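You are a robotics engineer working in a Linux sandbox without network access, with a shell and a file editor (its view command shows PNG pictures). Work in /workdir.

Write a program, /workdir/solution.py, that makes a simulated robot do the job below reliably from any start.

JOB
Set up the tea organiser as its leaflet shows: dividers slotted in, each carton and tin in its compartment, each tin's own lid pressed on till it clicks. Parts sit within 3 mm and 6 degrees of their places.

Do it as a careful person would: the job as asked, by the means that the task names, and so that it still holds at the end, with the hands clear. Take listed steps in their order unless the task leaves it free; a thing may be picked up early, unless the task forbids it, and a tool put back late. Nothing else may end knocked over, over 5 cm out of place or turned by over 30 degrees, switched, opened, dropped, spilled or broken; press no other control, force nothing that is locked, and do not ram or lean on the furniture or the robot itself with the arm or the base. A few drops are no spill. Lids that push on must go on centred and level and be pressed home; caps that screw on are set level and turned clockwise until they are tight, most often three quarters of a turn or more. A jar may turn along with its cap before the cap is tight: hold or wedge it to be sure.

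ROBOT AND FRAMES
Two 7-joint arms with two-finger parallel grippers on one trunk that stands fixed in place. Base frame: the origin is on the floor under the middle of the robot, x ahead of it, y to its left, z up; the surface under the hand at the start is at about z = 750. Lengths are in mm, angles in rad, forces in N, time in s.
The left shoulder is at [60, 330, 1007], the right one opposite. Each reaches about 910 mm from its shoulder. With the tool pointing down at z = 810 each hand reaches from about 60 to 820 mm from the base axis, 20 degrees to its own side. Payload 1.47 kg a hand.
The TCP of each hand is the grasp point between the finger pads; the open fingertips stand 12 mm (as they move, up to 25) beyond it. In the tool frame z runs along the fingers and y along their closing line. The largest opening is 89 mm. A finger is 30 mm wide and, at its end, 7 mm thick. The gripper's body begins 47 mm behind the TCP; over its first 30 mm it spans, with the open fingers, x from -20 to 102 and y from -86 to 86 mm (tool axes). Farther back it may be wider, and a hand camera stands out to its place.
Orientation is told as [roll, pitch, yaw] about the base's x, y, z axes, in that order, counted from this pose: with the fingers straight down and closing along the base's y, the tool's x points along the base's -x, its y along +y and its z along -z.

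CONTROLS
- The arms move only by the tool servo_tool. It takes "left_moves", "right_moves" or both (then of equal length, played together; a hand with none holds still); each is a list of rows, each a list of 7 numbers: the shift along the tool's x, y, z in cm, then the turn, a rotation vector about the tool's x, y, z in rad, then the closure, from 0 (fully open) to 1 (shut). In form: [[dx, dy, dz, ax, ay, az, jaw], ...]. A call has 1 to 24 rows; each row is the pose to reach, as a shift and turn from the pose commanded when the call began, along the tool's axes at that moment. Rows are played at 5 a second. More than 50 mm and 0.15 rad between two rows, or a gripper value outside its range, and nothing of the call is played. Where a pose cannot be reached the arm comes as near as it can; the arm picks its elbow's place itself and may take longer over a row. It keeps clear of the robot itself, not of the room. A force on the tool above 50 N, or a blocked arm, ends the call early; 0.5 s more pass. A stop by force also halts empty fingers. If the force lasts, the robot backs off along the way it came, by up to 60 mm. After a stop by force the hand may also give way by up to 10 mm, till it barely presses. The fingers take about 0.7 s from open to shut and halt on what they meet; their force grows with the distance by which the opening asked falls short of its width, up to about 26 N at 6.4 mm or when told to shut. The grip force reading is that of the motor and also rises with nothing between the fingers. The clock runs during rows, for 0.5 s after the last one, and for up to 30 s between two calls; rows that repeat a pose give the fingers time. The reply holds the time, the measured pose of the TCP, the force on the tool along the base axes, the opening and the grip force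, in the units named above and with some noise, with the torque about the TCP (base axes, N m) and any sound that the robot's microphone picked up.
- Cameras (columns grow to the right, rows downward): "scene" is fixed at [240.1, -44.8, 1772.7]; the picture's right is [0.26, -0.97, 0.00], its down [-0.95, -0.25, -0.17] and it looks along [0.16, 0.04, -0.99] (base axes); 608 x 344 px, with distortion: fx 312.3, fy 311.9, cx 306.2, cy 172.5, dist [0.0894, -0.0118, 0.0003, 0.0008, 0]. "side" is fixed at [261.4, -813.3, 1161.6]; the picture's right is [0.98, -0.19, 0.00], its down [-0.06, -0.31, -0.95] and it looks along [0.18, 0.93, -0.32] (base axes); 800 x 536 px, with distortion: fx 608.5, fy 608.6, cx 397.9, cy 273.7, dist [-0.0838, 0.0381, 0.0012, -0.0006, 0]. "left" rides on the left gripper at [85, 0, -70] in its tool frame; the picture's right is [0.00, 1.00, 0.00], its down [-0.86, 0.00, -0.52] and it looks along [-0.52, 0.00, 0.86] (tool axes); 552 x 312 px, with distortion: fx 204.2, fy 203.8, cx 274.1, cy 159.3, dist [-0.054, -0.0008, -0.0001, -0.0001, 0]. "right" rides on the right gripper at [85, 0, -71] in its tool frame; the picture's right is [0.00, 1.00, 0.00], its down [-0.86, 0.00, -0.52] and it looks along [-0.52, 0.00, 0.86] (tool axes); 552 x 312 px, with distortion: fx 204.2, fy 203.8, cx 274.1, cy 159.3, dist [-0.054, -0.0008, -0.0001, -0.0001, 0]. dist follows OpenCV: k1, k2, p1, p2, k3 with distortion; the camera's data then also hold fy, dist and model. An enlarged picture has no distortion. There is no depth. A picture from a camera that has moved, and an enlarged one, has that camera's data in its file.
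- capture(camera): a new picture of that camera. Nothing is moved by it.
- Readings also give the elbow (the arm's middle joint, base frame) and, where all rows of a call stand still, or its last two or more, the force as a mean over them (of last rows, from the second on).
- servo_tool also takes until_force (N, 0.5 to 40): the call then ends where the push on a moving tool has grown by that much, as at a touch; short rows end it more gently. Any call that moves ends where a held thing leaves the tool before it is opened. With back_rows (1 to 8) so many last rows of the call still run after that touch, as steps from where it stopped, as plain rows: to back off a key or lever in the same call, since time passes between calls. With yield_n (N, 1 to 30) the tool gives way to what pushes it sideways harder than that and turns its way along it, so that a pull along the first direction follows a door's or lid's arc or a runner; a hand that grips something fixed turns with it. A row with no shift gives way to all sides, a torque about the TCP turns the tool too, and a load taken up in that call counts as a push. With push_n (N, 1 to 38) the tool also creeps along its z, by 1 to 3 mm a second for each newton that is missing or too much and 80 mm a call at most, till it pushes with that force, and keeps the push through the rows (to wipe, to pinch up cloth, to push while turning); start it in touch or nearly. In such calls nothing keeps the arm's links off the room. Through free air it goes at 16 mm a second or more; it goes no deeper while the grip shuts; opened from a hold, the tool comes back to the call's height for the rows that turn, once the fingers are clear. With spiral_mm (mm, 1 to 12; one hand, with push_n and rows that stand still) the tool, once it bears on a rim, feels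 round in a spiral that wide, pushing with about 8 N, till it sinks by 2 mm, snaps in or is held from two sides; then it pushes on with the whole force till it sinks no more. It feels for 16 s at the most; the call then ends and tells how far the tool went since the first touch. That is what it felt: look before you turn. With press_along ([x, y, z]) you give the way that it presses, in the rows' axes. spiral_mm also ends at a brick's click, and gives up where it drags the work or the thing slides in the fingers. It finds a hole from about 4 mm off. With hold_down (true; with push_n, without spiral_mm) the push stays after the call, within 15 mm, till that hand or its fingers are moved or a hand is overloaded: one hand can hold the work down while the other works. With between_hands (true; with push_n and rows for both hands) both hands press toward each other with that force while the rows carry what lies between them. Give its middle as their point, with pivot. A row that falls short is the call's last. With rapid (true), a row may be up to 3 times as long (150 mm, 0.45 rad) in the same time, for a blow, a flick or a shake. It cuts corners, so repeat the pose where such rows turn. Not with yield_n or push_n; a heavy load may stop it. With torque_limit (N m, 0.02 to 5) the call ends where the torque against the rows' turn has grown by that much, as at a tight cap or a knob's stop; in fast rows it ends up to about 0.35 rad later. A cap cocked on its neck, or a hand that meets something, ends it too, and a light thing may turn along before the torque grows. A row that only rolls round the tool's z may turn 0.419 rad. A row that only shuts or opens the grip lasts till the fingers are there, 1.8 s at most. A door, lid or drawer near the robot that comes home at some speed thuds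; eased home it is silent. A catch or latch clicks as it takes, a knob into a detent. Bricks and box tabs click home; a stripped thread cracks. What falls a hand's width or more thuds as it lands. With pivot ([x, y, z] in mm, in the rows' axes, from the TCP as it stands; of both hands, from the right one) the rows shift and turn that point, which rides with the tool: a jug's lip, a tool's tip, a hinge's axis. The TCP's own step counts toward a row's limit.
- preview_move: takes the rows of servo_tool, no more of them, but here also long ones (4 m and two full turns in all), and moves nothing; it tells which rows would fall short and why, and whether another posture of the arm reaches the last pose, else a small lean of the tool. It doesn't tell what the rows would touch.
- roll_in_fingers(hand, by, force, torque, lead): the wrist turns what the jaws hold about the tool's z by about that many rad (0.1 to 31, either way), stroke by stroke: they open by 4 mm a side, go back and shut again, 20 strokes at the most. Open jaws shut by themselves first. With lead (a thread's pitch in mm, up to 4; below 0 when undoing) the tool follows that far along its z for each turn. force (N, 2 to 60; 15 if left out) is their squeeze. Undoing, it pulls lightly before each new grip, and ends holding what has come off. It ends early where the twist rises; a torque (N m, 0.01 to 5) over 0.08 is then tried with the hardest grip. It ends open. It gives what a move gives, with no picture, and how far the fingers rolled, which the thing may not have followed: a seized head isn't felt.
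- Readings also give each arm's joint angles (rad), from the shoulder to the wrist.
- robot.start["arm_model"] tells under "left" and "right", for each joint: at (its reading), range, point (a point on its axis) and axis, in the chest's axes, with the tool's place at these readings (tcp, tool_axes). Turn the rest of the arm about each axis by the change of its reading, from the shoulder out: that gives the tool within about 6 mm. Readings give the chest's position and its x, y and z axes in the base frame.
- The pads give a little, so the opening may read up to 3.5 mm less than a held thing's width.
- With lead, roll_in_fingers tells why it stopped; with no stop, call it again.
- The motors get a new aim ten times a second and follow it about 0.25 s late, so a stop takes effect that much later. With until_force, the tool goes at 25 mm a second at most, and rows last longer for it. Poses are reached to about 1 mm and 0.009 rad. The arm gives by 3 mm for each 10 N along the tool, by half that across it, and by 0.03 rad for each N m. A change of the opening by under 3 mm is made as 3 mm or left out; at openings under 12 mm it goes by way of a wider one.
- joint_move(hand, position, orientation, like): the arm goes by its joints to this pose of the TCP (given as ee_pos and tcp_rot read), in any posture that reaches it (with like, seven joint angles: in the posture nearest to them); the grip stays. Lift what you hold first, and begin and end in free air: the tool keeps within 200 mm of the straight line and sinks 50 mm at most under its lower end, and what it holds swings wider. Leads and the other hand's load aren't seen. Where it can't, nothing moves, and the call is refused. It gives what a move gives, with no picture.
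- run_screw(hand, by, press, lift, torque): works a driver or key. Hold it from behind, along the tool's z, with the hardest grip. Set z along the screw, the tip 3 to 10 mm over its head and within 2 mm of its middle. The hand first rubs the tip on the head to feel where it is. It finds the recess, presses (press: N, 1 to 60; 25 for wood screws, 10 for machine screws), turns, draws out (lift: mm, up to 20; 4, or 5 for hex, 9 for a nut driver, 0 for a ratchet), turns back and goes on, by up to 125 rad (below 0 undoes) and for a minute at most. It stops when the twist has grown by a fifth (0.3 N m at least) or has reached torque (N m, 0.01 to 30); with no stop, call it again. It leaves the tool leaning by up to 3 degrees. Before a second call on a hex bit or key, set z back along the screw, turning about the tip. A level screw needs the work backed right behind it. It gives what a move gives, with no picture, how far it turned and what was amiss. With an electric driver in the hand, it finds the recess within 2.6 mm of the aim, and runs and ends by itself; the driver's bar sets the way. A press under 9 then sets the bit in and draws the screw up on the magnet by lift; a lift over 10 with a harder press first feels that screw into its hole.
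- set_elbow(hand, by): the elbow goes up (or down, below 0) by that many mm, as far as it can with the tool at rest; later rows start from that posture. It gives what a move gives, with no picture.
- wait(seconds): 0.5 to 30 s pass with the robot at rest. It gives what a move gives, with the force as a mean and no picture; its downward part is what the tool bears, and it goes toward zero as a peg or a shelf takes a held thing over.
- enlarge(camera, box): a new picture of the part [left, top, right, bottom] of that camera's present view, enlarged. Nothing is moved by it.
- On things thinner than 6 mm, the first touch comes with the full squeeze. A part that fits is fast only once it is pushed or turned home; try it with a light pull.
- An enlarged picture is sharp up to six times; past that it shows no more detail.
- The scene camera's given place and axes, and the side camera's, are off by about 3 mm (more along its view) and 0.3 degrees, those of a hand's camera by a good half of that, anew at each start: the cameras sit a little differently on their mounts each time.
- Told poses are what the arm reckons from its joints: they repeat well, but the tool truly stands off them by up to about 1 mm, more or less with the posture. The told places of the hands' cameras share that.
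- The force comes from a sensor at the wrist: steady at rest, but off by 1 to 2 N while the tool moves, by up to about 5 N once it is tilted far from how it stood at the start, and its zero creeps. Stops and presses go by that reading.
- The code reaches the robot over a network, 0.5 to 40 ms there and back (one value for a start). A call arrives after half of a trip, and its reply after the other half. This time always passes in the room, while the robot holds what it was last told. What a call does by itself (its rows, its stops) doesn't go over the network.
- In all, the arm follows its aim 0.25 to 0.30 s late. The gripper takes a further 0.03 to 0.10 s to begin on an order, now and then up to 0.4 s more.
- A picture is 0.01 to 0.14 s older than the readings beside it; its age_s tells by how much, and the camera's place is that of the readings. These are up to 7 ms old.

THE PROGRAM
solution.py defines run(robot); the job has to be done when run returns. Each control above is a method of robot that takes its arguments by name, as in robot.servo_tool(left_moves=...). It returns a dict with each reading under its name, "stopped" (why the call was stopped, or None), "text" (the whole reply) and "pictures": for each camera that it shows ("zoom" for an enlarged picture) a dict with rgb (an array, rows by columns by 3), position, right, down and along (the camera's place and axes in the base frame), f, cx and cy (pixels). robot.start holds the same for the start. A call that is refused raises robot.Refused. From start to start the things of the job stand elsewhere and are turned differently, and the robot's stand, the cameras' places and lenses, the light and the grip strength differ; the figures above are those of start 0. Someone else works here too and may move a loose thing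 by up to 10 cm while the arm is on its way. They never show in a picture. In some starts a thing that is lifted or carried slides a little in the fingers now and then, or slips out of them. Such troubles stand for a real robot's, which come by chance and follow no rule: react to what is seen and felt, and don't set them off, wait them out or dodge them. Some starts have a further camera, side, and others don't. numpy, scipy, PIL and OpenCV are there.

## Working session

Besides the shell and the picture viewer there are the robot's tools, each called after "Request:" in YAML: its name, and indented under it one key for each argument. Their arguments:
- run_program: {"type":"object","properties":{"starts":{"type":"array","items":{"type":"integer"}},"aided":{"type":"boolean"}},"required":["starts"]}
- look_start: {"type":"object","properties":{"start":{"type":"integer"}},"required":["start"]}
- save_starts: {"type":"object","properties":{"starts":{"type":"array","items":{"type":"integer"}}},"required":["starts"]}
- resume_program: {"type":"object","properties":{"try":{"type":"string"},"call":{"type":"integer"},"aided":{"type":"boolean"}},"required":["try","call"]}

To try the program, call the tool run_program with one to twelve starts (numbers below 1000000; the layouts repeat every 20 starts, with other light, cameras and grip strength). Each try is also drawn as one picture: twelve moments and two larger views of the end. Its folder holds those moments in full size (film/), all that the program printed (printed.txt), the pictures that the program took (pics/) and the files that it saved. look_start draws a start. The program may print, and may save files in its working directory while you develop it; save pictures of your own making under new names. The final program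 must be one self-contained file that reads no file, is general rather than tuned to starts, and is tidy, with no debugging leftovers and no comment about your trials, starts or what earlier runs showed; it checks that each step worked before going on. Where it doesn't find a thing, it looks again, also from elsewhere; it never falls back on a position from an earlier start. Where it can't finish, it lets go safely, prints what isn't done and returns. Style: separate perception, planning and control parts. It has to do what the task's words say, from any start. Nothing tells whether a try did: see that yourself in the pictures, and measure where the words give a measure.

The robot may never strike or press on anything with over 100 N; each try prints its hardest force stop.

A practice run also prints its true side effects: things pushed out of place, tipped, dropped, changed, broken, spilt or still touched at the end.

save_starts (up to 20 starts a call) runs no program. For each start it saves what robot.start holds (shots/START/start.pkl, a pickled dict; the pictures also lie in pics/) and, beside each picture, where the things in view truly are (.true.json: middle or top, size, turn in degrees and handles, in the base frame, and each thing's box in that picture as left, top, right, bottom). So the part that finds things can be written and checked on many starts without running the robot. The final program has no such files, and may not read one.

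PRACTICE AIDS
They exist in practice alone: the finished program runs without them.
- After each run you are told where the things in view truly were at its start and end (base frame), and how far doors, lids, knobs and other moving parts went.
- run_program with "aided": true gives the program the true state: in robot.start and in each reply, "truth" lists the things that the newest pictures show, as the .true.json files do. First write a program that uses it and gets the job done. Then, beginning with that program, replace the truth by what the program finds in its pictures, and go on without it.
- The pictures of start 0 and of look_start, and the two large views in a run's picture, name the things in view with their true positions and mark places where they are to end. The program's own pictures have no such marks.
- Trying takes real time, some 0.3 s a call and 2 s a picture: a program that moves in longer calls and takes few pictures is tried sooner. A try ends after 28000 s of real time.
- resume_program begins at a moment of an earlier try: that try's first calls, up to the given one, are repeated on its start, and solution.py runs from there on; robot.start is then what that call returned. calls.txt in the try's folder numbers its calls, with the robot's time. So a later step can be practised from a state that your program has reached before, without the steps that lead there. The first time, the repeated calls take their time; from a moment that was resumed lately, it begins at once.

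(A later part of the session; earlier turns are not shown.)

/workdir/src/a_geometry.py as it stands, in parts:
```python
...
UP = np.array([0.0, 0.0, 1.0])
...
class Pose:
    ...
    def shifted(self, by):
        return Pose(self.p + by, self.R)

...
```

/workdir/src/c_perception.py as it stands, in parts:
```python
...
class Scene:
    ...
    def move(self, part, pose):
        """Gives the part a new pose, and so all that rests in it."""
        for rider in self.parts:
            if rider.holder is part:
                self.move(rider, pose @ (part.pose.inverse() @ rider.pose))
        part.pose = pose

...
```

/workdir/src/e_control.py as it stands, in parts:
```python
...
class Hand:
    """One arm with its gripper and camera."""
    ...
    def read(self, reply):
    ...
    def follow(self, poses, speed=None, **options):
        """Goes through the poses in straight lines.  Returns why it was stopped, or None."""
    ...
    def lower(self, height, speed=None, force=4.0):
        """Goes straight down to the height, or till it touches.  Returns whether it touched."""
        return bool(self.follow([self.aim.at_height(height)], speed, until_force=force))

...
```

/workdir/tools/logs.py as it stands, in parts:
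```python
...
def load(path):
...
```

```bash
cd /workdir && cat src/f_job.py tools/x_debug.py
```

```text
from e_control import *
# ======================================================================================
# The job
# ======================================================================================

ATTEMPTS = 6
HOVER = {'divider': RIM - FLOOR + 3.0, 'carton': RIM - FLOOR + 10.0, 'tin': RIM - FLOOR + 10.0, 'lid': TRANSIT - TABLE - FLOOR - LID_SEAT}


def around(part, margin):
    return part.pose @ part.shape.corners(margin)


class Job:
    def __init__(self, robot):
        self.robot, self.scene = robot, Scene()
        self.hands = [Hand(robot, 'right'), Hand(robot, 'left')]

    def hand_for(self, arm):
        """The hand of that arm, once the other one is out of its way."""
        hand, other = self.hands if self.hands[0].arm is arm else self.hands[::-1]
        other.park()
        self.active = hand
        return hand

    def plan(self, part):
        plan = plan_move(self.scene, part, [hand.arm for hand in self.hands])
        if plan is None:
            raise Setback('it is out of reach')
        return plan

    # ---- Looking ------------------------------------------------------------------------

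    def overview(self):
        """Views of the whole table: from the scene camera, and from two places for each hand."""
        for hand in self.hands:
            hand.park()
        whole = View(self.robot.start['pictures']['scene'])
        box = frame_around(whole, whole.project(grid((210, 760), (-360, 330), [TABLE + 30]).reshape(-1, 3)))
        views = {None: [View(self.robot.enlarge(camera='scene', box=box)['pictures']['zoom'])]}
        for hand in self.hands:
            side, views[hand] = hand.arm.side, []
            self.hand_for(hand.arm)
            for pose in (tool_pose(470, 270 * side, 1060, -side * np.pi / 2), tool_pose(275, 110 * side, 1060, 0)):
                hand.travel(pose)
                views[hand].append(hand.look())
        for hand, taken in views.items():
            for view in taken:
                view.table_tone = view.measure_table_tone()
            if hand:
                hand.table_tone = taken[-1].table_tone
        return views

    def calibrate(self, hand):
        """Looks at the organiser from its four sides, which corrects the camera's mounting."""
        organiser = self.scene.organiser
        self.hand_for(hand.arm)
        yaws = organiser.pose.yaw + np.arange(4) * np.pi / 2
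        poses = [hand.arm.nearest_pose(tool_pose(*organiser.pose.p[:2], TABLE + 175, yaw) @ (40, 0, 0), yaw)
                 for yaw in yaws]
        views = []
        for pose in sorted(poses, key=hand.arm.spin, reverse=hand.arm.spin(hand.aim) > 0):
            hand.travel(pose)
            views.append(hand.look(around(organiser, 4)))
        correction, fit = calibrate(organiser.shape, organiser.pose, views, ())
        if fit.support < 0.8:
            raise Setback('the organiser is not where it was seen')
        hand.correction, organiser.pose = correction, fit.pose.levelled(TABLE)
        return views

    def survey(self):
        scene = self.scene
        taken = self.overview()
        views = sum(taken.values(), [])
        if not scene.find(scene.organiser, views):
            raise Setback('the organiser was not found')
        close_views = []
        for hand in self.hands[::-1]:
            close_views += self.calibrate(hand)
            for view in taken[hand]:
                view.camera = view.told.nudged(hand.correction)
        align(taken[None][0], scene.organiser)
        for part in scene.of_kind('stand', 'lid', 'carton', 'tin'):
            if not scene.find(part, views):
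                raise Setback(f'the {part.name} was not found')
        scene.find_dividers(views)
        if not scene.find_front(views + close_views):
            raise Setback('the name plate was not found')
        scene.map_clutter(views)

    def look_around(self, hand, point):
        """Two views from high over the point, with the wrist turned between them."""
        spin = hand.arm.spin(hand.aim)
        views = []
        for turned in (spin, spin - 2.0 * np.sign(spin or 1)):
            hand.travel(hand.arm.lookout(point, turned))
            views.append(hand.look(point * (1, 1, 0) + grid((-150, 150), (-150, 150), [TABLE + 30]).reshape(-1, 3)))
        return views

    def look_for(self, hand, part):
        """Finds a part that has been moved: from above its last place, else from all around."""
        while part.holder:
            part = part.holder
        views = self.look_around(hand, part.pose.p)
        if self.scene.find(part, views, part.pose.p[:2] + [[-130], [130]]):
            return
        if not self.scene.find(part, views + sum(self.overview().values(), [])):
            raise Setback(f'the {part.name} was not found')

    def watch(self, hand, part):
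        """Takes a close look at a part.  Returns whether it stood about where it was expected."""
        expected = part.pose
        if not self.scene.sight(part, [hand.look(around(part, 10))]):
            self.look_for(hand, part)
            return False
        return np.linalg.norm((expected.inverse() @ part.pose) @ part.shape.corners() - part.shape.corners(),
                              axis=1).max() < 6

    def read_tin(self, hand, tin):
        """Looks at the tin's wall from one side after another till an end of its label shows."""
        views = []
        for _ in range(5):
            views.append(hand.look(around(tin, 6)))
            if not self.scene.sight(tin, views[-1:]):
                return False
            yaw, settled = read_label(tin.pose, views, self.scene.solids(tin))
            tin.pose = Pose.level(*tin.pose.p, yaw)
            if settled:
                return True
            point = tin.pose.p[:2]
            seen = [view.camera.p[:2] - point for view in views]
            sides = [hand.arm.nearest_pose((*point, hand.aim.p[2]), yaw + np.pi / 2 + end * LABEL_SPAN)
                     for end in (-1, 1)]
            hand.travel(min(sides, key=lambda pose: max(pose.R[:2, 0] @ ray for ray in seen)))
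        return False

    # ---- Taking and placing -------------------------------------------------------------

    def approach(self, part):
        """Brings a hand over the part, and follows the part if it has been moved."""
        label_read = part.kind != 'tin'
        for _ in range(ATTEMPTS):
            plan = self.plan(part)
            hand = self.hand_for(plan.arm)
            hand.travel((part.pose @ plan.grip).at_height(HIGH))
            if not self.watch(hand, part):
                label_read = part.kind != 'tin'
            elif not label_read:
                label_read = self.read_tin(hand, part)
            else:
                hand.opening = part.shape.size[1] + 2 * APPROACH_GAP
                hand.set_opening(hand.opening)
                hand.lower((part.pose @ plan.grip).p[2] + GRIP_DEPTH[part.kind] + 10)
                if self.watch(hand, part):
                    return hand, plan
                label_read = part.kind != 'tin'
        raise Setback('it does not show where it is expected')

    def take(self, hand, part, plan):
        goal = part.pose @ plan.grip
        self.steer(hand, lambda: hand.pose.twist_to(goal.at_height(hand.pose.p[2])), 0.6, 60.0)
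        if hand.lower(goal.p[2]):
            raise Setback('the fingers met something on the way down')
        load = hand.pose.inverse() @ part.pose
        hand.set_opening(0)
        if not -3.5 < hand.width - part.shape.size[1] < 2.5:
            hand.set_opening(part.shape.size[1] + 2 * APPROACH_GAP)
            raise Setback('the fingers did not close on it')
        hand.load, hand.held_width = load, hand.width
        part.holder, part.pose = None, None

    @staticmethod
    def steer(hand, misfit, tolerance, lever):
        """Corrects the hand until the misfit, a twist, leaves all within lever of the TCP within tolerance."""
        tries = np.zeros(2)
        while True:
            error = misfit()
            allowed = tolerance * (1 + tries / 12)
            off = np.array([np.abs(error[:3] * (1, 1, 0.3)).max(), lever * np.abs(error[3:] * (0.2, 0.2, 1)).max()])
            if (off < allowed).all():
                return
            if tries.max() >= 10:
                raise Setback('the hand does not come to its aim')
            gains = (off >= allowed) * np.where(off > 1.0, 1.0, np.maximum(1 / (tries + 1.5), 0.35))
            tries += off >= allowed
            hand.adjust(error * np.repeat(gains, 3))

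    def measure_load(self, hand, part):
        """Finds the held part in the fingers."""
        held = hand.pose @ hand.load
        if part.kind == 'divider':
            frames = [grid((-100, -30), (-8, 8), (5, 9)), grid((60, 100), (-12, 12), (5, 9))]
            views = [hand.look(hand.pose @ frame.reshape(-1, 3), between_fingers=True) for frame in frames]
        else:
            views = [hand.look(held @ part.shape.corners(8))]
        shape = squeezed(part.shape, hand.load.R[1], hand.width) if part.kind == 'carton' else part.shape
        fit = locate_held(shape, held, hand.pose, views)
        if fit.support > 0.5:
            hand.load = hand.pose.inverse() @ fit.pose

    def seat_pose(self, hand, part, plan):
        """Looks at the part's home.  Returns the pose of the tool with the held part in its seat."""
        home = part.home
        view = hand.look(around(home, 5))
        view.blockers += [solid.placed(hand.pose @ hand.load, 0.7) for solid in part.shape.solids]
        if not self.scene.sight(home, [view]):
            raise Setback(f'the {home.name} is not where it was seen')
        return home.pose @ plan.seat @ hand.load.inverse()

    def put(self, hand, part, plan):
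        hanging = hand.load.inverse().p[2]
        hand.carry((part.home.pose @ plan.seat @ hand.load.inverse()).at_height(TRANSIT + hanging), TRANSIT + hanging)
        gap = HOVER[part.kind]
        self.measure_load(hand, part)
        goal = self.seat_pose(hand, part, plan).shifted(UP * gap)
        if part.kind != 'lid':
            self.steer(hand, lambda: hand.pose.twist_to(goal.at_height(hand.pose.p[2])), 1.0, 60.0)
            if hand.lower(goal.p[2]):
                raise Setback('it met something on the way down')
            self.measure_load(hand, part)
        tolerance = {'divider': 0.25, 'lid': 0.45}.get(part.kind, 0.7)
        self.steer(hand, lambda: hand.pose.twist_to(self.seat_pose(hand, part, plan).shifted(UP * gap)),
                   tolerance, part.shape.size[0] / 2)
        goal = (part.home.pose @ plan.seat @ hand.load.inverse()).shifted(UP * gap)
        seated = goal.p[2] - gap
        hand.heard = ''
        if part.kind == 'divider':
            hand.lower(seated - 2, 7)
        elif part.kind == 'lid':
            hand.lower(seated + 12, 10) or hand.lower(seated - 2, 5, 8)
        else:
            hand.lower(seated + 4) or hand.lower(seated - 8, 6, 3)
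        if hand.pose.p[2] > seated + (2.5 if part.kind == 'divider' else 6):
            raise Setback('it does not go in')
        part.pose, part.holder = part.home.pose @ plan.seat, part.home
        hand.set_opening(max(part.shape.size[1] + 2 * RELEASE_GAP, 14))
        hand.load = None
        if part.kind == 'lid':
            self.press(hand, part)
        hand.rise(HIGH)
        self.scene.sight(part, [hand.look(around(part, 8))])

    def press(self, hand, lid):
        """Presses on the lid's middle with shut fingers, harder and harder till it clicks."""
        top = lid.pose.p[2] + lid.shape.size[2] + fingertip(0)
        hand.rise(top + 12)
        hand.set_opening(0)
        hand.move(tool_pose(*lid.pose.p[:2], top + 12, hand.aim.yaw))
        hand.lower(top - 8, 12, 4)
        for force in (14, 22, 30, 37):
            if 'snap' in hand.heard:
                return
            hand.push(force)
        if 'snap' not in hand.heard:
            raise Setback('it does not click')

    def recover(self, hand, part, origin):
        """After a setback: lifts the hand clear and, if it has lost the part, finds where that went."""
        if hand.holding:
            hand.rise(max(hand.aim.p[2], TRANSIT + hand.load.inverse().p[2]))
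            return
        if hand.load:
            lost_at, hand.load = hand.pose @ hand.load, None
            hand.set_opening(part.shape.size[1] + 2 * RELEASE_GAP)
            hand.rise(max(hand.aim.p[2], TRANSIT + 26))
            self.find_lost(hand, part, lost_at, origin)
        else:
            hand.rise(max(hand.aim.p[2], TRANSIT + 26))

    def find_lost(self, hand, part, lost_at, origin):
        views = self.look_around(hand, lost_at.p)
        for holder, pose in (origin, (part.home, part.home.pose @ part.place)):
            part.holder, part.pose = holder, pose
            if np.linalg.norm((pose.p - lost_at.p)[:2]) < 40 and self.scene.sight(part, views, 15.0):
                return
        part.holder, part.pose = None, lost_at.levelled(TABLE)
        if not self.scene.find(part, views, lost_at.p[:2] + [[-130], [130]]):
            raise RuntimeError(f'the {part.name} is lost')

    def install(self, part):
        for _ in range(ATTEMPTS):
            try:
                if not any(hand.load for hand in self.hands):
                    self.active, plan = self.approach(part)
                    origin = part.holder, part.pose
                    self.take(self.active, part, plan)
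                self.put(self.active, part, plan)
                return
            except Setback:
                self.recover(self.active, part, origin)
        raise RuntimeError(f'the {part.name} is not done')

    def run(self):
        self.survey()
        for step in self.scene.steps:
            for part in step:
                self.install(part)
        for hand in self.hands:
            hand.park()


def run(robot):
    Job(robot).run()
import pickle, traceback, sys, time as _time
np.set_printoptions(precision=2,suppress=True,linewidth=200)
LOG=[];TRACE=[];CTX={'n':0}
def tr(*a): TRACE.append('%d t%.0f '%(CTX['n'],CTX.get('clock',0))+' '.join(str(x) for x in a))
def ps(p): return None if p is None else '(%.1f %.1f %.1f|%.2f t%.2f)'%(*p.p,np.degrees(p.yaw),np.degrees(p.tilt))
def fmt(x):
    if isinstance(x,Pose): return ps(x)
    if isinstance(x,Part): return x.name+str(ps(x.pose))
    if isinstance(x,Fit): return 'fit%s s%.2f n%d'%(ps(x.pose),x.support,x.count)
    if isinstance(x,Plan): return 'plan %s room %.1f/%.1f grip%s'%('RL'[x.arm.side>0],*x.room,ps(x.grip))
    if isinstance(x,Hand): return x.name
    if isinstance(x,(float,np.floating)): return '%.2f'%x
    if isinstance(x,tuple): return ' '.join(fmt(y) for y in x)
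    if isinstance(x,(bool,np.bool_,str,int,type(None),np.ndarray)): return str(x)
    return ''
def spy(owner,name):
    f=owner[name] if isinstance(owner,dict) else getattr(owner,name)
    def g(*a,**k):
        try: r=f(*a,**k)
        except Setback as e: tr(name,*[fmt(x) for x in a if isinstance(x,(Part,Hand))],'SETBACK',e);raise
        tr(name,*[fmt(x) for x in a if isinstance(x,(Part,Hand))],'->',fmt(r));return r
    if isinstance(owner,dict): owner[name]=g
    else: setattr(owner,name,g)
class Proxy:
    def __init__(s,r): s.r=r;s.start=r.start;s.Refused=r.Refused
    def __getattr__(s,n):
        def g(**k):
            try: r=getattr(s.r,n)(**k)
            except s.Refused as e: tr('SETBACK refused',n,k.get('position'),str(e)[:200]);raise
            CTX['n']+=1;CTX['clock']=r.get('clock',0);CTX['truth']=r.get('truth',CTX.get('truth'))
            if n in('servo_tool','joint_move'):
                h=k.get('hand') or ('left' if 'left_moves' in k else 'right');t=r['text'];i=t.lower().find('heard')
                tr('  ',n[0],h[0],len(k.get(h+'_moves',[])),{a:b for a,b in k.items() if a[-5:]!='moves' and n[0]=='s'} or '',r[h+'_ee_pos'],r[h+'_tcp_rot'],'w',r[h+'_grip_width'],'F',r[h+'_contact_force'],r[h+'_moment'],'q',np.round(r[h+'_joint angles'],1)[[0,1,2,6]],'OUT' if 'out of reach' in t else '',(r['stopped'] or '')[:110],t[i:i+90].split('\n')[0] if i>=0 else '')
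                CTX.setdefault('texts',{})[CTX['n']]=t
            return r
        return g
_View=View.__init__
def _vi(s,*a,**k): _View(s,*a,**k);s.call=CTX['n'];s.hand=None;s.tag='';LOG.append(s)
View.__init__=_vi
_look=Hand.look
def _lk(s,*a,**k):
    v=_look(s,*a,**k);v.hand=s.name;v.tool=s.pose;v.tag=sys._getframe(1).f_code.co_name;v.truth=CTX.get('truth');v.load=s.load and (s.load.p,s.load.R);return v
Hand.look=_lk
def dump():
    out=[]
    for v in LOG:
        d=dict(v.__dict__);d.update(rgb=v.rgb.astype(np.uint8),told=(v.told.p,v.told.R),camera=(v.camera.p,v.camera.R),_cache={},blockers=[(b.normals,b.offsets) for b in v.blockers])
        if 'tool' in d:d['tool']=(v.tool.p,v.tool.R)
        out.append(d)
    pickle.dump((out,CTX.get('truth0')),open('log.pkl','wb'));pickle.dump(CTX.get('texts'),open('texts.pkl','wb'))
    open('trace.txt','w').write('\n'.join(TRACE)+'\n')
for n in ('sight','find','find_front'): spy(Scene,n)
for n in [k for k in vars(Job) if k[0]!='_' and k not in('hand_for','overview','steer')]: spy(Job,n)
for n in ('locate_held','calibrate','read_label'): spy(globals(),n)
_steer=Job.steer
def _st(hand,misfit,*a):
    def m():
        e=misfit();tr('   misfit',e*[1,1,1,1e3,1e3,1e3]);return e
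    return _steer(hand,m,*a)
Job.steer=staticmethod(_st)
def truth_of(part,near):
    words=part.name.split();ts=[t for t in CTX.get('truth') or [] if (part.kind=='divider' and ' '.join(words[-2:]) in t['name']) or (part.kind!='divider' and words[0] in t['name'] and t['name'].endswith(words[-1]))]
    return min(ts,key=lambda t:np.linalg.norm(t['centre']-near)) if ts else None
_ml=Job.measure_load
def ml(s,hand,part):
    before=hand.load;r=_ml(s,hand,part);c=hand.pose@hand.load@(UP*part.shape.size[2]/2);t=truth_of(part,c)
    tr('   LOAD',part.name,'change',(before.twist_to(hand.load)*[1,1,1,57,57,57]).round(1),*(['err',(c-t['centre']).round(1),'tilt',t['tilt'],round(np.degrees((hand.pose@hand.load).tilt),1)] if t else []));return r
Job.measure_load=ml
_run=run
def run(robot):
    CTX['truth0']=robot.start.get('truth');t=_time.time()
    try: _run(Proxy(robot))
    except Exception: print(traceback.format_exc()[-200:])
    finally: dump();print(*[x[:150] for x in TRACE if 'SETBACK' in x and ' install ' not in x][:12],sep='\n');print('calls',CTX['n'],'setbacks',sum('SETBACK' in x for x in TRACE),'real %.0f'%(_time.time()-t))
```

```bash
cd /workdir && cat tools/logs.py tools/divs.py tools/ed.py tools/t_survey.py tools/data.py; ls runs | tail -20; ls shots | head -50; nproc; free -g
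```

```text
import sys,pickle,numpy as np,cv2
sys.path.insert(0,'/workdir/src')
from c_perception import *
np.set_printoptions(precision=3,suppress=True,linewidth=200)
def load(path):
    L,T=pickle.load(open(path,'rb'));V=[]
    for d in L:
        v=View.__new__(View);v.__dict__.update(d);v._cache={}
        v.told=Pose(*d['told']);v.camera=Pose(*d['camera']) if 'camera' in d else v.told;v.rgb=d['rgb'].astype(np.float32)
        v.blockers=[Solid(*b) for b in d['blockers']]
        if 'tool' in d:v.tool=Pose(*d['tool'])
        V.append(v)
    return V,T
def tpose(t): return Pose.level(*t['centre'][:2],t['foot_top_z'][0],np.radians(t['yaw']))
def th(T,n): return [t for t in T if t['name']==n][0]
def img(v,sc=1):
    im=np.ascontiguousarray(v.rgb.astype(np.uint8)[...,::-1])
    return cv2.resize(im,None,fx=sc,fy=sc,interpolation=cv2.INTER_CUBIC) if sc!=1 else im
def dots(im,px,sc=1,col=(0,255,255),r=1):
    for p in px.reshape(-1,2):
        if np.all(np.abs(p)<1e4): cv2.circle(im,tuple(np.round(((p+0.5)*sc-0.5)*16).astype(int)),int(r*16),col,-1,cv2.LINE_AA,4)
def mont(ims,cols,out='/tmp/v/m.png'):
    H=max(i.shape[0] for i in ims);W=max(i.shape[1] for i in ims);rows=(len(ims)+cols-1)//cols
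    M=np.zeros((rows*H,cols*W,3),np.uint8)
    for k,i in enumerate(ims):
        r,c=divmod(k,cols);M[r*H:r*H+i.shape[0],c*W:c*W+i.shape[1]]=i
    cv2.imwrite(out,M)
import sys,re
for d in sys.argv[1:]:
    L=open(d+'/trace.txt').read().split('\n');out=[]
    for i,l in enumerate(L):
        if re.search(r' put \w+ .*divider',l):
            j=max(k for k in range(i) if 'misfit' in L[k])
            o=[x for x in L[:j] if 'sight organiser' in x][-1];ld=[x for x in L[:j] if 'LOAD' in x][-1];lh=[x for x in L[:j] if 'locate_held' in x][-1]
            mv=[x for x in L[j:i] if 'until_force' in x]
            print(d[-8:],l.split()[0],l.split()[3][0],' '.join(l.split()[4:6]),'FAIL' if 'SETBACK' in l else 'ok  ',re.sub(' +',' ',L[j].split('misfit')[1]),re.search(r'-> fit\((.*?)\)',o).group(1),lh[-9:],'|',*[re.search(r'\} (\[.*?\] \[.*?\])',x).group(1) for x in mv[-1:]])
def sub(path,old,new,cnt=1):
    path='/workdir/'+path;s=open(path).read();assert s.count(old)>=1,(path,old);open(path,'w').write(s.replace(old,new,cnt))
def between(path,a,b,new):
    path='/workdir/'+path;s=open(path).read();i=s.index(a);j=s.index(b,i) if b else len(s);open(path,'w').write(s[:i]+new+s[j:])
A,B,C,D,E,F=['src/'+n+'.py' for n in('a_geometry','b_models','c_perception','d_planning','e_control','f_job')];X='tools/x_debug.py'
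import sys,time;sys.path.insert(0,'/workdir/tools')
from logs import *
def tname(p): return {'organiser':'tea organiser','carton':p.name,'tin':p.colour+' tea tin','lid':p.colour+' tin lid','divider':'long divider' if 'long' in p.name else 'short divider'}.get(p.kind)
def err(p,T):
    ts=[tpose(t) for t in T if t['name']==tname(p)]
    if not ts or not p.pose: return None
    t=min(ts,key=lambda t:np.linalg.norm(t.p-p.pose.p))
    return np.r_[(p.pose.p-t.p)[:2],np.degrees(wrap(p.pose.yaw-t.yaw,(2*np.pi if p.kind=='organiser' else p.shape.symmetry) or 1e-9))].round(1)
def draw(S,T):
    im=np.full((700,880,3),255,np.uint8)
    px=lambda P:np.c_[440-P[:,1],860-P[:,0]].astype(int)
    for q,z in zip(px(S.clutter),S.clutter[:,2]): cv2.rectangle(im,tuple(q-2),tuple(q+2),tuple(int(c) for c in cv2.applyColorMap(np.uint8([[min(255,(z-750)*1.3)]]),cv2.COLORMAP_JET)[0,0]),-1)
    for p in S.known():
        for q in px(p.pose@p.shape.edges[:,:3]): cv2.circle(im,tuple(q),1,(0,0,0),-1)
    for t in T:
        if 'cup' in t['name']: cv2.circle(im,tuple(px(np.array([t['centre']]))[0]),int(t['size'][0]/2),(255,0,255),2)
    return im
if __name__=='__main__':
  ims=[]
  for f in sys.argv[1:]:
    V,T=load(f);S=Scene();t0=time.time()
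    sv=[v for v in V if v.tag in('scene','near','side')]
    for v in sv: v.table_tone=v.measure_table_tone()
    S.find(S.organiser,sv);t1=time.time()
    for h in ('left','right'):
        c,ft=calibrate(S.organiser.shape,S.organiser.pose,[v for v in V if v.tag=='cal' and v.hand==h],[]);S.organiser.pose=ft.pose.levelled(750)
        for v in V:
            if v.hand==h:v.camera=v.told.nudged(c)
    v=sv[0];v.camera=v.camera.shifted(S.organiser.pose.p-locate(S.organiser.shape,S.organiser.pose,[v],reach=12,freedom=np.array([30,30,.01,.001,.001,.5])).pose.p)
    for p in S.of_kind('stand','lid','carton','tin'): S.find(p,sv)
    S.find_dividers(sv);allv=sv+[v for v in V if v.tag=='cal']
    print([plate_contrast(S.organiser.pose@Pose.level(0,0,0,y),allv,S.solids()) for y in (0,np.pi)],S.find_front(allv));t2=time.time()
    S.map_clutter(sv);print(t1-t0,t2-t1,time.time()-t2)
    print('worst',max(np.abs(err(p,T)).max() for p in S.parts if p.kind!='stand'))
    r=[p for p in S.parts if p.name=='red tin'][0]
    vs=[v for v in V if v.tag=='red tea tin'];S.sight(r,vs)
    print(th(T,'red tea tin')['yaw'],[(lambda y:(round(np.degrees(wrap(y[0]))),bool(y[1])))(read_label(r.pose,w,S.solids(r))) for w in [[v] for v in vs]+[vs]])
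    ims.append(draw(S,T))
  mont(ims,2)
import pickle, json, glob, numpy as np
def truth(i):
    th={}
    for f in glob.glob(f'/workdir/shots/{i}/pics/*.true.json'):
        for t in json.load(open(f))['things']: th[(t['name'],tuple(t['centre']))]=t
    return list(th.values())
def start(i): return pickle.load(open(f'/workdir/shots/{i}/start.pkl','rb'))
def one(T,n): return [t for t in T if t['name']==n][0]
005_start0
007_start0
007_start7
008_start0
009_start0
010_start0
011_start0
012_start0
013_start0
014_start0
015_start0
016_start0
016_start1
017_start1
018_start2
018_start3
018_start4
018_start5
018_start6
018_start7
0
1
10
11
12
13
14
15
16
17
18
19
2
20
21
22
23
24
25
26
27
28
29
3
30
31
32
33
34
35
36
37
38
39
4
5
6
7
8
9
2
               total        used        free      shared  buff/cache   available
Mem:               3           0           3           0           0           3
Swap:              0           0           0
```

```bash
cd /workdir && for s in 5 6; do echo == $s; python3 tools/divs.py runs/018_start$s; done; grep -n "left short" runs/018_start5/trace.txt | head -40
```

```text
== 5
8_start5 70 r long divider(437.3 ok    [ 0.14 0.02 0.3 2. 2. -2.02] 437.3 8.0 749.5|-83.12 t0.10 s1.00 n48 | [439.2, -0.8, 799.3] [0.002, 0.0, 1.688]
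8_start5 99 r left short FAIL  [-0.09 0.3 0.1 -2. -3.97 -0.45] 438.2 8.6 750.0|-83.19 t0.11 s0.97 n35 | [413.2, 39.4, 832.6] [-0.002, -0.001, -3.027]
8_start5 121 r left short FAIL  [-0.28 0.31 0.31 -1.99 -0.93 3.33] 438.5 9.5 750.0|-83.42 t0.13 s1.00 n35 | [413.8, 40.2, 833.3] [-0.002, -0.003, -3.027]
8_start5 139 r left short ok    [ 0.27 0.28 -0.18 -0.01 1.1 -2.82] 438.7 9.6 749.9|-83.46 t0.14 s1.00 n35 | [412.9, 40.3, 798.9] [0.0, -0.005, -3.034]
8_start5 168 r right short ok    [-0.04 -0.16 -0.19 2. 1.03 0.88] 438.7 10.0 750.1|-83.58 t0.10 s1.00 n37 | [420.8, -23.8, 798.7] [0.004, 0.0, -3.03]
== 6
8_start6 67 r long divider(518.0 ok    [-0.25 0.04 -0.1 1. -0. -1.98] 517.5 -39.1 749.8|-90.40 t0.03 s1.00 n53 | [518.4, -49.5, 798.9] [0.0, -0.002, 1.566]
8_start6 89 l left short FAIL  [-0.03 0.22 -0.2 -2. -3.94 3.53] 519.0 -40.1 750.3|-90.49 t0.06 s1.00 n39 | [497.6, -7.2, 832.5] [-0.005, 0.0, 3.136]
8_start6 104 l left short FAIL  [ 0.03 0.1 0.11 0. -1.92 1.4 ] 519.8 -39.9 750.3|-90.71 t0.03 s1.00 n39 | [498.5, -6.7, 833.3] [-0.005, 0.0, 3.131]
8_start6 124 l left short FAIL  [ 0.21 -0.15 0.12 -1.01 0.09 -2. ] 520.9 -39.6 749.9|-90.87 t0.07 s1.00 n39 | [498.9, -6.0, 832.2] [-0.004, 0.0, 3.124]
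8_start6 142 l left short ok    [-0.11 -0.17 0.82 2.01 5.11 2.64] 521.5 -39.1 750.2|-91.13 t0.05 s1.00 n39 | [500.4, -5.6, 799.1] [-0.002, -0.008, 3.124]
8_start6 166 r right short ok    [-0.15 0.19 -0.4 4. 0.97 -0.26] 521.2 -38.2 749.8|-91.14 t0.08 s1.00 n37 | [498.6, -69.6, 799.3] [0.002, -0.001, 3.127]
94:70 t0 plan left short divider(283.8 -72.1 754.0|90.42 t0.00) -> plan R room 6.6/20.0 grip(-22.0 0.0 43.1|180.00 t0.00)
96:72 t0 sight left short divider(284.9 -70.8 754.0|90.37 t0.00) -> fit(284.9 -70.8 754.1|90.37 t0.00) s1.00 n87
97:72 t0 watch right left short divider(284.9 -70.8 754.0|90.37 t0.00) -> True
100:75 t0 sight left short divider(285.7 -70.8 754.0|90.47 t0.00) -> fit(285.7 -70.8 754.3|90.47 t0.01) s0.96 n82
101:75 t0 watch right left short divider(285.7 -70.8 754.0|90.47 t0.00) -> True
102:75 t0 approach left short divider(285.7 -70.8 754.0|90.47 t0.00) -> right plan R room 6.6/20.0 grip(-22.0 0.0 43.1|180.00 t0.00)
112:80 t145 take right left short dividerNone -> None
116:84 t0 measure_load right left short dividerNone -> None
117:84 t0    LOAD left short divider change [-0.2 -0.2  0.   0.   0.  -0.1] err [ 0.4 -0.1 -0.1] tilt 0 0.2
119:85 t0 seat_pose right left short dividerNone -> (412.5 39.3 799.1|-173.30 t0.23)
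125:89 t0 measure_load right left short dividerNone -> None
126:89 t0    LOAD left short divider change [ 0.  -0.1  0.   0.   0.   0. ] err [ 0.5 -0.3 -0.2] tilt 0 0.2
128:90 t0 seat_pose right left short dividerNone -> (412.4 39.0 799.1|-173.34 t0.23)
132:92 t0 seat_pose right left short dividerNone -> (412.7 39.1 799.1|-173.40 t0.23)
136:94 t0 seat_pose right left short dividerNone -> (413.1 39.1 799.1|-173.32 t0.23)
140:96 t0 seat_pose right left short dividerNone -> (412.6 39.0 799.1|-173.31 t0.23)
144:98 t0 seat_pose right left short dividerNone -> (412.6 39.0 799.1|-173.29 t0.23)
147:99 t168 put right left short dividerNone SETBACK it does not go in
149:100 t170 recover right left short dividerNone -> None
152:103 t0 measure_load right left short dividerNone -> None
153:103 t0    LOAD left short divider change [-0.1  0.1  0.  -0.   0.  -0.1] err [ 0.5 -0.2 -0.6] tilt 0 0.3
155:104 t0 seat_pose right left short dividerNone -> (413.0 39.9 799.1|-173.44 t0.23)
163:109 t0 measure_load right left short dividerNone -> None
164:109 t0    LOAD left short divider change [ 0.1 -0.1  0.   0.   0.   0.1] err [ 0.2 -0.1 -0.3] tilt 0 0.1
166:110 t0 seat_pose right left short dividerNone -> (413.3 39.9 799.1|-173.51 t0.23)
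170:112 t0 seat_pose right left short dividerNone -> (413.2 39.8 799.1|-173.52 t0.23)
174:114 t0 seat_pose right left short dividerNone -> (413.2 40.1 799.1|-173.52 t0.23)
178:116 t0 seat_pose right left short dividerNone -> (413.3 40.0 799.1|-173.61 t0.23)
182:118 t0 seat_pose right left short dividerNone -> (413.0 39.7 799.1|-173.50 t0.23)
186:120 t0 seat_pose right left short dividerNone -> (413.1 40.0 799.1|-173.51 t0.23)
189:121 t187 put right left short dividerNone SETBACK it does not go in
191:122 t189 recover right left short dividerNone -> None
194:125 t0 measure_load right left short dividerNone -> None
195:125 t0    LOAD left short divider change [-0.1  0.1  0.  -0.   0.  -0.1] err [0.6 0.1 0. ] tilt 0 0.1
197:126 t0 seat_pose right left short dividerNone -> (413.4 40.3 799.1|-173.47 t0.22)
201:129 t0 measure_load right left short dividerNone -> None
202:129 t0    LOAD left short divider change [ 0.1 -0.1  0.   0.   0.   0.1] err [ 0.  -0.2 -0.4] tilt 0 0.1
204:130 t0 seat_pose right left short dividerNone -> (413.2 40.3 799.1|-173.60 t0.22)
208:132 t0 seat_pose right left short dividerNone -> (413.3 40.3 799.1|-173.56 t0.22)
212:134 t0 seat_pose right left short dividerNone -> (413.2 40.1 799.1|-173.56 t0.22)
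```

```bash
cd /workdir && for s in 3 5 6 7; do echo == $s; grep -B2 "put .*short" runs/018_start$s/trace.txt | grep -v sight | grep "until" | cut -c1-200; done; for s in 5 6 3 7; do echo; grep  "until_force': 4.0" runs/018_start$s/trace.txt | grep -i "stop\|touch\|grown\|push"| head -8 | cut -c1-190; done; python3 - <<'E'
import pickle
t=pickle.load(open('/workdir/runs/018_start5/texts.pkl','rb'))
print(t[99]);print(t[139])
E
```

```text
== 3
== 5
99 t168    s r 24 {'until_force': 4.0} [413.2, 39.4, 832.6] [-0.002, -0.001, -3.027] w 4.9 F [0.2, -0.3, -0.2] [0.05, 0.05, -0.01] q [-0.1  0.5  1.   1.1]  stopped in row 7 (right hand): the force on 
121 t187    s r 24 {'until_force': 4.0} [413.8, 40.2, 833.3] [-0.002, -0.003, -3.027] w 4.9 F [0.2, -0.6, -0.2] [0.04, 0.04, -0.03] q [-0.1  0.5  0.9  1.1]  stopped in row 6 (right hand): the force on
== 6
89 t164    s l 24 {'until_force': 4.0} [497.6, -7.2, 832.5] [-0.005, 0.0, 3.136] w 4.8 F [0.2, -0.4, -0.3] [0.06, 0.05, 0.0] q [-1.6 -0.7  2.1  0.2]  stopped in row 7 (left hand): the force on the too
104 t177    s l 24 {'until_force': 4.0} [498.5, -6.7, 833.3] [-0.005, 0.0, 3.131] w 4.8 F [0.3, -0.3, 0.0] [0.03, 0.07, 0.0] q [-1.6 -0.7  2.1  0.2]  stopped in row 7 (left hand): the force on the too
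124 t195    s l 24 {'until_force': 4.0} [498.9, -6.0, 832.2] [-0.004, 0.0, 3.124] w 4.8 F [0.8, -0.3, -0.1] [0.05, 0.09, -0.01] q [-1.6 -0.8  2.1  0.2]  stopped in row 8 (left hand): the force on the 
== 7

67 t126    s r 6 {'until_force': 4.0} [439.2, -0.8, 799.3] [0.002, 0.0, 1.688] w 4.9 F [0.2, -0.1, 0.3] [0.02, 0.0, 0.0] q [-1.7 -0.5  2.4  1.8]  stopped in row 6 (right hand): the force on 
99 t168    s r 24 {'until_force': 4.0} [413.2, 39.4, 832.6] [-0.002, -0.001, -3.027] w 4.9 F [0.2, -0.3, -0.2] [0.05, 0.05, -0.01] q [-0.1  0.5  1.   1.1]  stopped in row 7 (right hand): the
121 t187    s r 24 {'until_force': 4.0} [413.8, 40.2, 833.3] [-0.002, -0.003, -3.027] w 4.9 F [0.2, -0.6, -0.2] [0.04, 0.04, -0.03] q [-0.1  0.5  0.9  1.1]  stopped in row 6 (right hand): th
136 t204    s r 5 {'until_force': 4.0} [412.9, 40.3, 798.9] [0.0, -0.005, -3.034] w 4.9 F [0.4, -0.2, 0.2] [0.06, 0.06, -0.02] q [0.  0.6 0.8 1.1]  stopped in row 5 (right hand): the force o
165 t246    s r 6 {'until_force': 4.0} [420.8, -23.8, 798.7] [0.004, 0.0, -3.03] w 4.9 F [0.0, -0.4, 0.0] [0.06, 0.01, -0.02] q [-1.5 -0.5  2.2  0.2]  stopped in row 6 (right hand): the forc

64 t126    s r 6 {'until_force': 4.0} [518.4, -49.5, 798.9] [0.0, -0.002, 1.566] w 4.8 F [-0.2, 0.1, 0.2] [-0.01, -0.07, 0.01] q [-0.2  0.6  0.8  2.5]  stopped in row 6 (right hand): the for
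89 t164    s l 24 {'until_force': 4.0} [497.6, -7.2, 832.5] [-0.005, 0.0, 3.136] w 4.8 F [0.2, -0.4, -0.3] [0.06, 0.05, 0.0] q [-1.6 -0.7  2.1  0.2]  stopped in row 7 (left hand): the force 
104 t177    s l 24 {'until_force': 4.0} [498.5, -6.7, 833.3] [-0.005, 0.0, 3.131] w 4.8 F [0.3, -0.3, 0.0] [0.03, 0.07, 0.0] q [-1.6 -0.7  2.1  0.2]  stopped in row 7 (left hand): the force 
124 t195    s l 24 {'until_force': 4.0} [498.9, -6.0, 832.2] [-0.004, 0.0, 3.124] w 4.8 F [0.8, -0.3, -0.1] [0.05, 0.09, -0.01] q [-1.6 -0.8  2.1  0.2]  stopped in row 8 (left hand): the for
139 t213    s l 6 {'until_force': 4.0} [500.4, -5.6, 799.1] [-0.002, -0.008, 3.124] w 4.8 F [0.5, -0.4, 0.5] [0.05, 0.13, 0.0] q [-1.6 -0.8  2.1  0.1]  stopped in row 6 (left hand): the forc
163 t257    s r 6 {'until_force': 4.0} [498.6, -69.6, 799.3] [0.002, -0.001, 3.127] w 4.8 F [-0.2, -0.4, 0.4] [0.09, -0.07, 0.01] q [-1.7 -0.6  2.2  0.1]  stopped in row 6 (right hand): the 

68 t128    s r 6 {'until_force': 4.0} [450.6, -2.7, 799.4] [-0.002, 0.0, 1.585] w 4.9 F [-0.6, -0.3, 0.6] [0.04, -0.08, 0.0] q [-0.2  0.6  0.9  2.7]  stopped in row 6 (right hand): the force
93 t170    s l 6 {'until_force': 4.0} [428.6, 38.2, 798.7] [-0.007, -0.002, -3.128] w 4.9 F [0.0, -0.1, 0.6] [0.02, 0.0, 0.0] q [-1.6 -0.4  2.2  0.3]  stopped in row 6 (left hand): the force
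124 t217    s r 6 {'until_force': 4.0} [430.0, -24.9, 798.8] [-0.002, -0.004, -3.133] w 4.9 F [-0.9, -0.1, 1.2] [0.0, -0.14, 0.0] q [-1.6 -0.4  2.3  0.3]  stopped in row 6 (right hand): the 

91 t166    s l 6 {'until_force': 4.0} [518.3, -0.5, 798.9] [0.005, 0.005, 2.99] w 4.9 F [-0.1, 0.0, 0.6] [0.01, 0.03, 0.0] q [-1.7 -0.8  2.1 -0. ]  stopped in row 6 (left hand): the force on
clock: 167.6
left_ee_pos: [340.1, 469.7, 1060.1]
left_tcp_rot: [-0.003, -0.002, -0.339]
left_contact_force: [0.0, 0.0, 0.2]
left_moment: [0.0, 0.0, 0.0]
left_grip_width: 88.7
left_grip_force: 0.1
left_joint angles: [-0.445, -0.567, -0.016, 2.29, -0.005, 1.419, 2.346]
left_elbow: [-41.9, 281.8, 1282.0]
right_ee_pos: [413.2, 39.4, 832.6]
right_tcp_rot: [-0.002, -0.001, -3.027]
right_contact_force: [0.2, -0.3, -0.2]
right_moment: [0.05, 0.05, -0.01]
right_grip_width: 4.9
right_grip_force: 26.0
right_joint angles: [-0.072, 0.511, 0.953, 2.028, -0.543, 0.874, 1.068]
right_elbow: [232.9, -299.9, 1248.0]
right joints allow a turn about the tool's z of: [2.269, -4.538]
chest position: [-0.0, -0.0, 1006.9]
chest axes: [[1.0, 0.0, 0.0], [0.0, 1.0, 0.0], [0.0, 0.0, 1.0]]
stopped in row 7 (right hand): the force on the tool changed by as much as was asked; the commanded pose now lies on the row's line, as far along as the tool gotTraceback (most recent call last):
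  File "<stdin>", line 3, in <module>
KeyError: 139
```

```bash
cd /workdir && grep -n "lid" runs/018_start3/trace.txt | grep -E "take|put|press" ; awk '/take .* green lid/{f=1} f{print} /put .* green lid/{exit}' runs/018_start3/trace.txt | cut -c1-230
```

```text
463:272 t457 take right green lidNone -> None
484:287 t486 press right green lid(418.3 8.1 815.5|22.47 t0.00) -> None
487:289 t0 put right green lid(417.1 8.7 815.5|22.52 t0.00) -> None
505:298 t504 take right red lidNone -> None
528:313 t531 press right red lid(415.8 74.5 815.5|37.56 t0.00) -> None
531:315 t0 put right red lid(416.3 75.4 815.5|37.51 t0.00) -> None
550:325 t554 take left blue lidNone -> None
575:342 t584 press left blue lid(418.2 -57.4 815.5|-15.31 t0.00) -> None
578:344 t0 put left blue lid(419.7 -58.7 815.5|-15.27 t0.00) -> None
272 t457 take right green lidNone -> None
273 t462    s r 24  [460.3, -18.9, 908.0] [0.0, -0.002, -0.091] w 54.7 F [0.0, 0.1, 0.1] [-0.03, 0.0, 0.02] q [ 0.   0.2  0.7 -2.3]   
274 t464    s r 5  [417.8, 8.0, 907.6] [0.002, -0.002, 0.005] w 54.7 F [0.2, 0.0, 0.2] [-0.02, 0.02, 0.02] q [ 0.   0.2  0.8 -2.3]   
275 t0 locate_held -> fit(418.0 8.4 882.8|22.67 t0.21) s0.97 n115
275 t0 measure_load right green lidNone -> None
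275 t0    LOAD green lid change [ 0.4  0.6 -0.  -0.  -0.  -0. ] err [-1.   1.4  0.3] tilt 0 0.2
276 t0 sight green tin(418.4 8.1 756.0|-89.88 t0.00) -> fit(418.4 8.1 757.2|-89.88 t0.11) s0.98 n180
276 t0 seat_pose right green lidNone -> (418.3 7.7 840.3|0.24 t0.29)
277 t0 sight green tin(418.3 8.1 756.0|-90.03 t0.00) -> fit(418.3 8.1 757.2|-90.03 t0.10) s0.98 n180
277 t0 seat_pose right green lidNone -> (418.1 7.7 840.3|0.09 t0.29)
277 t0    misfit [-0.33 -0.32 -0.2  -3.    1.99  3.46]
278 t470    s r 24 {'until_force': 4.0} [418.0, 8.7, 860.5] [0.002, -0.002, 0.005] w 54.7 F [0.0, 0.0, 0.0] [0.0, 0.0, 0.02] q [ 0.1  0.3  0.7 -2.2]   
279 t471    s r 4 {'until_force': 4.0} [418.3, 7.9, 852.3] [0.002, -0.002, 0.005] w 54.7 F [-0.1, 0.0, 0.3] [0.0, -0.01, 0.02] q [ 0.1  0.3  0.7 -2.2]   
280 t475    s r 15 {'until_force': 8} [418.3, 8.8, 839.9] [0.002, -0.002, 0.005] w 54.7 F [-0.8, -1.4, 4.4] [0.03, 0.08, 0.04] q [ 0.1  0.3  0.7 -2.2]   
281 t476    s r 2  [418.3, 8.7, 840.0] [0.002, -0.002, 0.005] w 59.7 F [0.1, -0.1, 0.4] [0.0, 0.01, 0.03] q [ 0.1  0.3  0.7 -2.2]   
282 t477    s r 2  [417.9, 7.9, 863.2] [0.002, -0.002, 0.005] w 59.7 F [-0.1, -0.2, 0.4] [0.02, -0.02, 0.03] q [ 0.1  0.3  0.7 -2.2]   
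283 t479    s r 2  [417.9, 8.0, 863.4] [0.002, -0.002, 0.005] w 0.0 F [-0.1, -0.1, 0.5] [0.0, -0.03, 0.03] q [ 0.1  0.3  0.7 -2.2]   
284 t480    s r 2  [417.9, 8.0, 863.4] [0.002, -0.002, 0.005] w 0.0 F [-0.1, -0.1, 0.5] [0.01, -0.01, 0.03] q [ 0.1  0.3  0.7 -2.2]   
285 t482    s r 9 {'until_force': 4} [418.4, 8.3, 850.4] [0.002, -0.002, 0.005] w 0.0 F [0.2, -0.2, 1.1] [0.0, 0.03, 0.03] q [ 0.1  0.3  0.7 -2.2]  stopped in row 8 (right hand): the force on the tool changed by as much as was ask
286 t484    s r 8 {'push_n': 14} [419.8, 9.5, 850.0] [0.006, -0.007, 0.005] w 0.0 F [-1.1, -1.6, 13.1] [0.04, 0.1, 0.02] q [ 0.1  0.3  0.7 -2.2]   
287 t486    s r 8 {'push_n': 22} [420.5, 10.1, 848.8] [0.006, -0.007, 0.005] w 0.0 F [-3.5, -3.8, 21.3] [-0.04, 0.23, 0.03] q [ 0.1  0.3  0.7 -2.2]   heard: snap
287 t486 press right green lid(418.3 8.1 815.5|22.47 t0.00) -> None
288 t488    s r 4  [418.5, 8.7, 937.2] [0.002, -0.002, 0.005] w 0.0 F [0.0, -0.1, 0.8] [0.01, -0.01, 0.02] q [ 0.   0.1  0.8 -2.3]   
289 t0 sight green lid(417.1 8.7 815.5|22.52 t0.00) -> fit(417.1 8.7 814.9|22.52 t0.04) s0.99 n121
289 t0 put right green lid(417.1 8.7 815.5|22.52 t0.00) -> None
```

```bash
cd /workdir && for s in 3 5 6 7; do echo == $s; grep -E "LOAD .*divider" runs/018_start$s/trace.txt | cut -c1-140; done; ls runs/018_start3 runs/018_start3/film
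```

```text
== 3
55 t0    LOAD long divider change [-0.9  0.2 -0.  -0.  -0.  -0.2] err [-0.8  0.3  0.1] tilt 0 0.2
59 t0    LOAD long divider change [-0.  0. -0. -0.  0.  0.] err [-0.4  0.8 -0. ] tilt 0 0.1
84 t0    LOAD left short divider change [ 0.4  0.9  0.   0.  -0.   0.2] err [ 0.  -0.9  0.6] tilt 0 0.2
88 t0    LOAD left short divider change [ 0.   0.1  0.  -0.  -0.   0. ] err [-0.8 -0.8  0.6] tilt 0 0.2
108 t0    LOAD right short divider change [-0.8  0.1 -0.  -0.  -0.   0.1] err [-0.2  0.2  0.1] tilt 0 0.2
113 t0    LOAD right short divider change [ 0.6 -0.1  0.   0.   0.   0. ] err [-0.2 -0.  -0.2] tilt 0 0.2
== 5
56 t0    LOAD long divider change [-0.5  0.5  0.  -0.  -0.   0.2] err [-0.5 -0.8 -0.1] tilt 0 0.1
60 t0    LOAD long divider change [-0. -0.  0. -0. -0. -0.] err [-1.  -0.3 -0.1] tilt 0 0.1
84 t0    LOAD left short divider change [-0.2 -0.2  0.   0.   0.  -0.1] err [ 0.4 -0.1 -0.1] tilt 0 0.2
89 t0    LOAD left short divider change [ 0.  -0.1  0.   0.   0.   0. ] err [ 0.5 -0.3 -0.2] tilt 0 0.2
103 t0    LOAD left short divider change [-0.1  0.1  0.  -0.   0.  -0.1] err [ 0.5 -0.2 -0.6] tilt 0 0.3
109 t0    LOAD left short divider change [ 0.1 -0.1  0.   0.   0.   0.1] err [ 0.2 -0.1 -0.3] tilt 0 0.1
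125 t0    LOAD left short divider change [-0.1  0.1  0.  -0.   0.  -0.1] err [0.6 0.1 0. ] tilt 0 0.1
129 t0    LOAD left short divider change [ 0.1 -0.1  0.   0.   0.   0.1] err [ 0.  -0.2 -0.4] tilt 0 0.1
151 t0    LOAD right short divider change [-0.7 -0.6  0.   0.   0.  -0.1] err [ 0.1 -0.2 -0.3] tilt 0 0.3
156 t0    LOAD right short divider change [ 0.1 -0.1  0.   0.   0.   0. ] err [ 0.6 -0.4 -0.5] tilt 0 0.1
== 6
57 t0    LOAD long divider change [-0.   0.2 -0.   0.   0.  -0.2] err [-0.5  0.1 -0.6] tilt 0 0.1
61 t0    LOAD long divider change [-0.   0.   0.   0.  -0.  -0.1] err [-0.4 -0.3 -0.1] tilt 0 0.1
80 t0    LOAD left short divider change [ 0.3  0.2  0.  -0.  -0.   0. ] err [ 0.6 -1.7  0.5] tilt 1 0.3
85 t0    LOAD left short divider change [-0.   0.1  0.  -0.  -0.   0. ] err [-0.4 -1.2  0.3] tilt 1 0.3
93 t0    LOAD left short divider change [ 0.  -0.1  0.  -0.  -0.  -0. ] err [ 0.2 -1.6  0.4] tilt 1 0.4
98 t0    LOAD left short divider change [-0.1  0.1  0.  -0.  -0.   0. ] err [-0.2 -1.3  0.5] tilt 0 0.2
108 t0    LOAD left short divider change [ 0.1 -0.1  0.  -0.  -0.  -0. ] err [-0.2 -1.   0. ] tilt 0 0.0
112 t0    LOAD left short divider change [-0.2  0.1  0.  -0.  -0.   0. ] err [ 0.2 -1.7  0.4] tilt 0 0.1
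128 t0    LOAD left short divider change [ 0.2 -0.1 -0.  -0.   0.  -0. ] err [-0.1 -1.5  0.2] tilt 0 0.3
132 t0    LOAD left short divider change [-0.1  0.1  0.  -0.  -0.   0. ] err [ 0.1 -1.8 -0.1] tilt 0 0.4
155 t0    LOAD right short divider change [ 0.  -0.5 -0.   0.  -0.  -0.2] err [-0.4 -0.8 -0.2] tilt 0 0.2
160 t0    LOAD right short divider change [ 0.  0. -0. -0. -0. -0.] err [-0.3 -0.6 -0.4] tilt 0 0.2
== 7
57 t0    LOAD long divider change [-0.2 -0.3  0.   0.   0.   0.1] err [-0.3  0.4  0.3] tilt 0 0.3
61 t0    LOAD long divider change [ 0.1 -0.   0.   0.  -0.  -0. ] err [-0.4  0.2 -0.1] tilt 0 0.3
80 t0    LOAD left short divider change [ 0.1  0.7 -0.  -0.   0.   0.4] err [ 0.1 -0.9 -0.1] tilt 0 0.1
84 t0    LOAD left short divider change [-0.1  0.  -0.   0.   0.   0. ] err [ 0.4 -1.  -0.3] tilt 0 0.1
105 t0    LOAD right short divider change [ 0.2  0.3 -0.   0.   0.   0.3] err [-0.1 -0.5 -0.4] tilt 0 0.1
109 t0    LOAD right short divider change [-0.1 -0.  -0.   0.   0.   0. ] err [ 0.4 -0.6  0.2] tilt 0 0.1
runs/018_start3:
calls.txt
film
film.png
log.pkl
pics
printed.txt
solution.py
texts.pkl
trace.txt

runs/018_start3/film:
00_0s.png
01_32s.png
02_55s.png
03_94s.png
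04_126s.png
05_163s.png
06_195s.png
07_246s.png
08_310s.png
09_385s.png
10_477s.png
11_587s.png
```

```bash
cd /workdir && sed -n 283,290p runs/018_start3/calls.txt | cut -c1-200; cat tools/build.py; cat > tools/x_press.py <<'E'
np.set_printoptions(precision=2,suppress=True,linewidth=200)
import sys
def run(robot):
    h=Hand.__new__(Hand);h.robot,h.name=robot,'right';h.read(robot.start);h.aim=h.pose;h.opening=0;h.load=None;h.heard=''
    def show(t): print(t,h.pose.p,h.reply['right_tcp_rot'],h.force,h.moment,h.reply['stopped'] and h.reply['stopped'][:30],'SNAP' if 'snap' in h.reply['text'] else '',h.reply['clock'])
    show('start')
    p0=h.pose
    def rel():
        h.follow([h.aim.shifted(UP*25)]*2);h.aim=h.pose;show('up');h.move(p0.shifted(UP*8));h.lower(p0.p[2]-8,8,3);show('touch')
    for f in (8,14,22):
        h.follow([h.aim]*8,push_n=f,yield_n=1.0);show('yield %d'%f)
    print(h.reply['text'][-400:])
    rel()
    h.lower(p0.p[2]-25,12,22);show('until22')
    rel()
    d=np.array([0.73,0.69,0])*-0.3-UP
    for k in range(4):
        h.follow([h.aim.shifted(d*3)]*2);show('slant')
    rel()
    for k in range(4):
        h.follow([h.aim.shifted(-UP*3)]*2);show('straight')
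    h.follow([h.aim.shifted(UP*40)]*2)
E
python3 tools/build.py tools/x_press.py
```

```text
283 478.9 s servo_tool
284 479.8 s servo_tool
285 481.9 s servo_tool
286 484.1 s servo_tool
287 486.3 s servo_tool
288 487.6 s servo_tool
289 487.7 s enlarge
290 490.1 s joint_move
import sys,re,glob
# build.py [extra files...]: concatenates src/[a-f]_*.py (+ extras) into solution.py
out=[]
for f in sorted(glob.glob('/workdir/src/[a-f]_*.py'))+sys.argv[1:]:
    s=re.sub(r'^from [a-f]_\w+ import \*\n','',open(f).read(),flags=re.M)
    out.append(s.strip('\n'))
open('/workdir/solution.py','w').write('\n\n\n'.join(out)+'\n')
```

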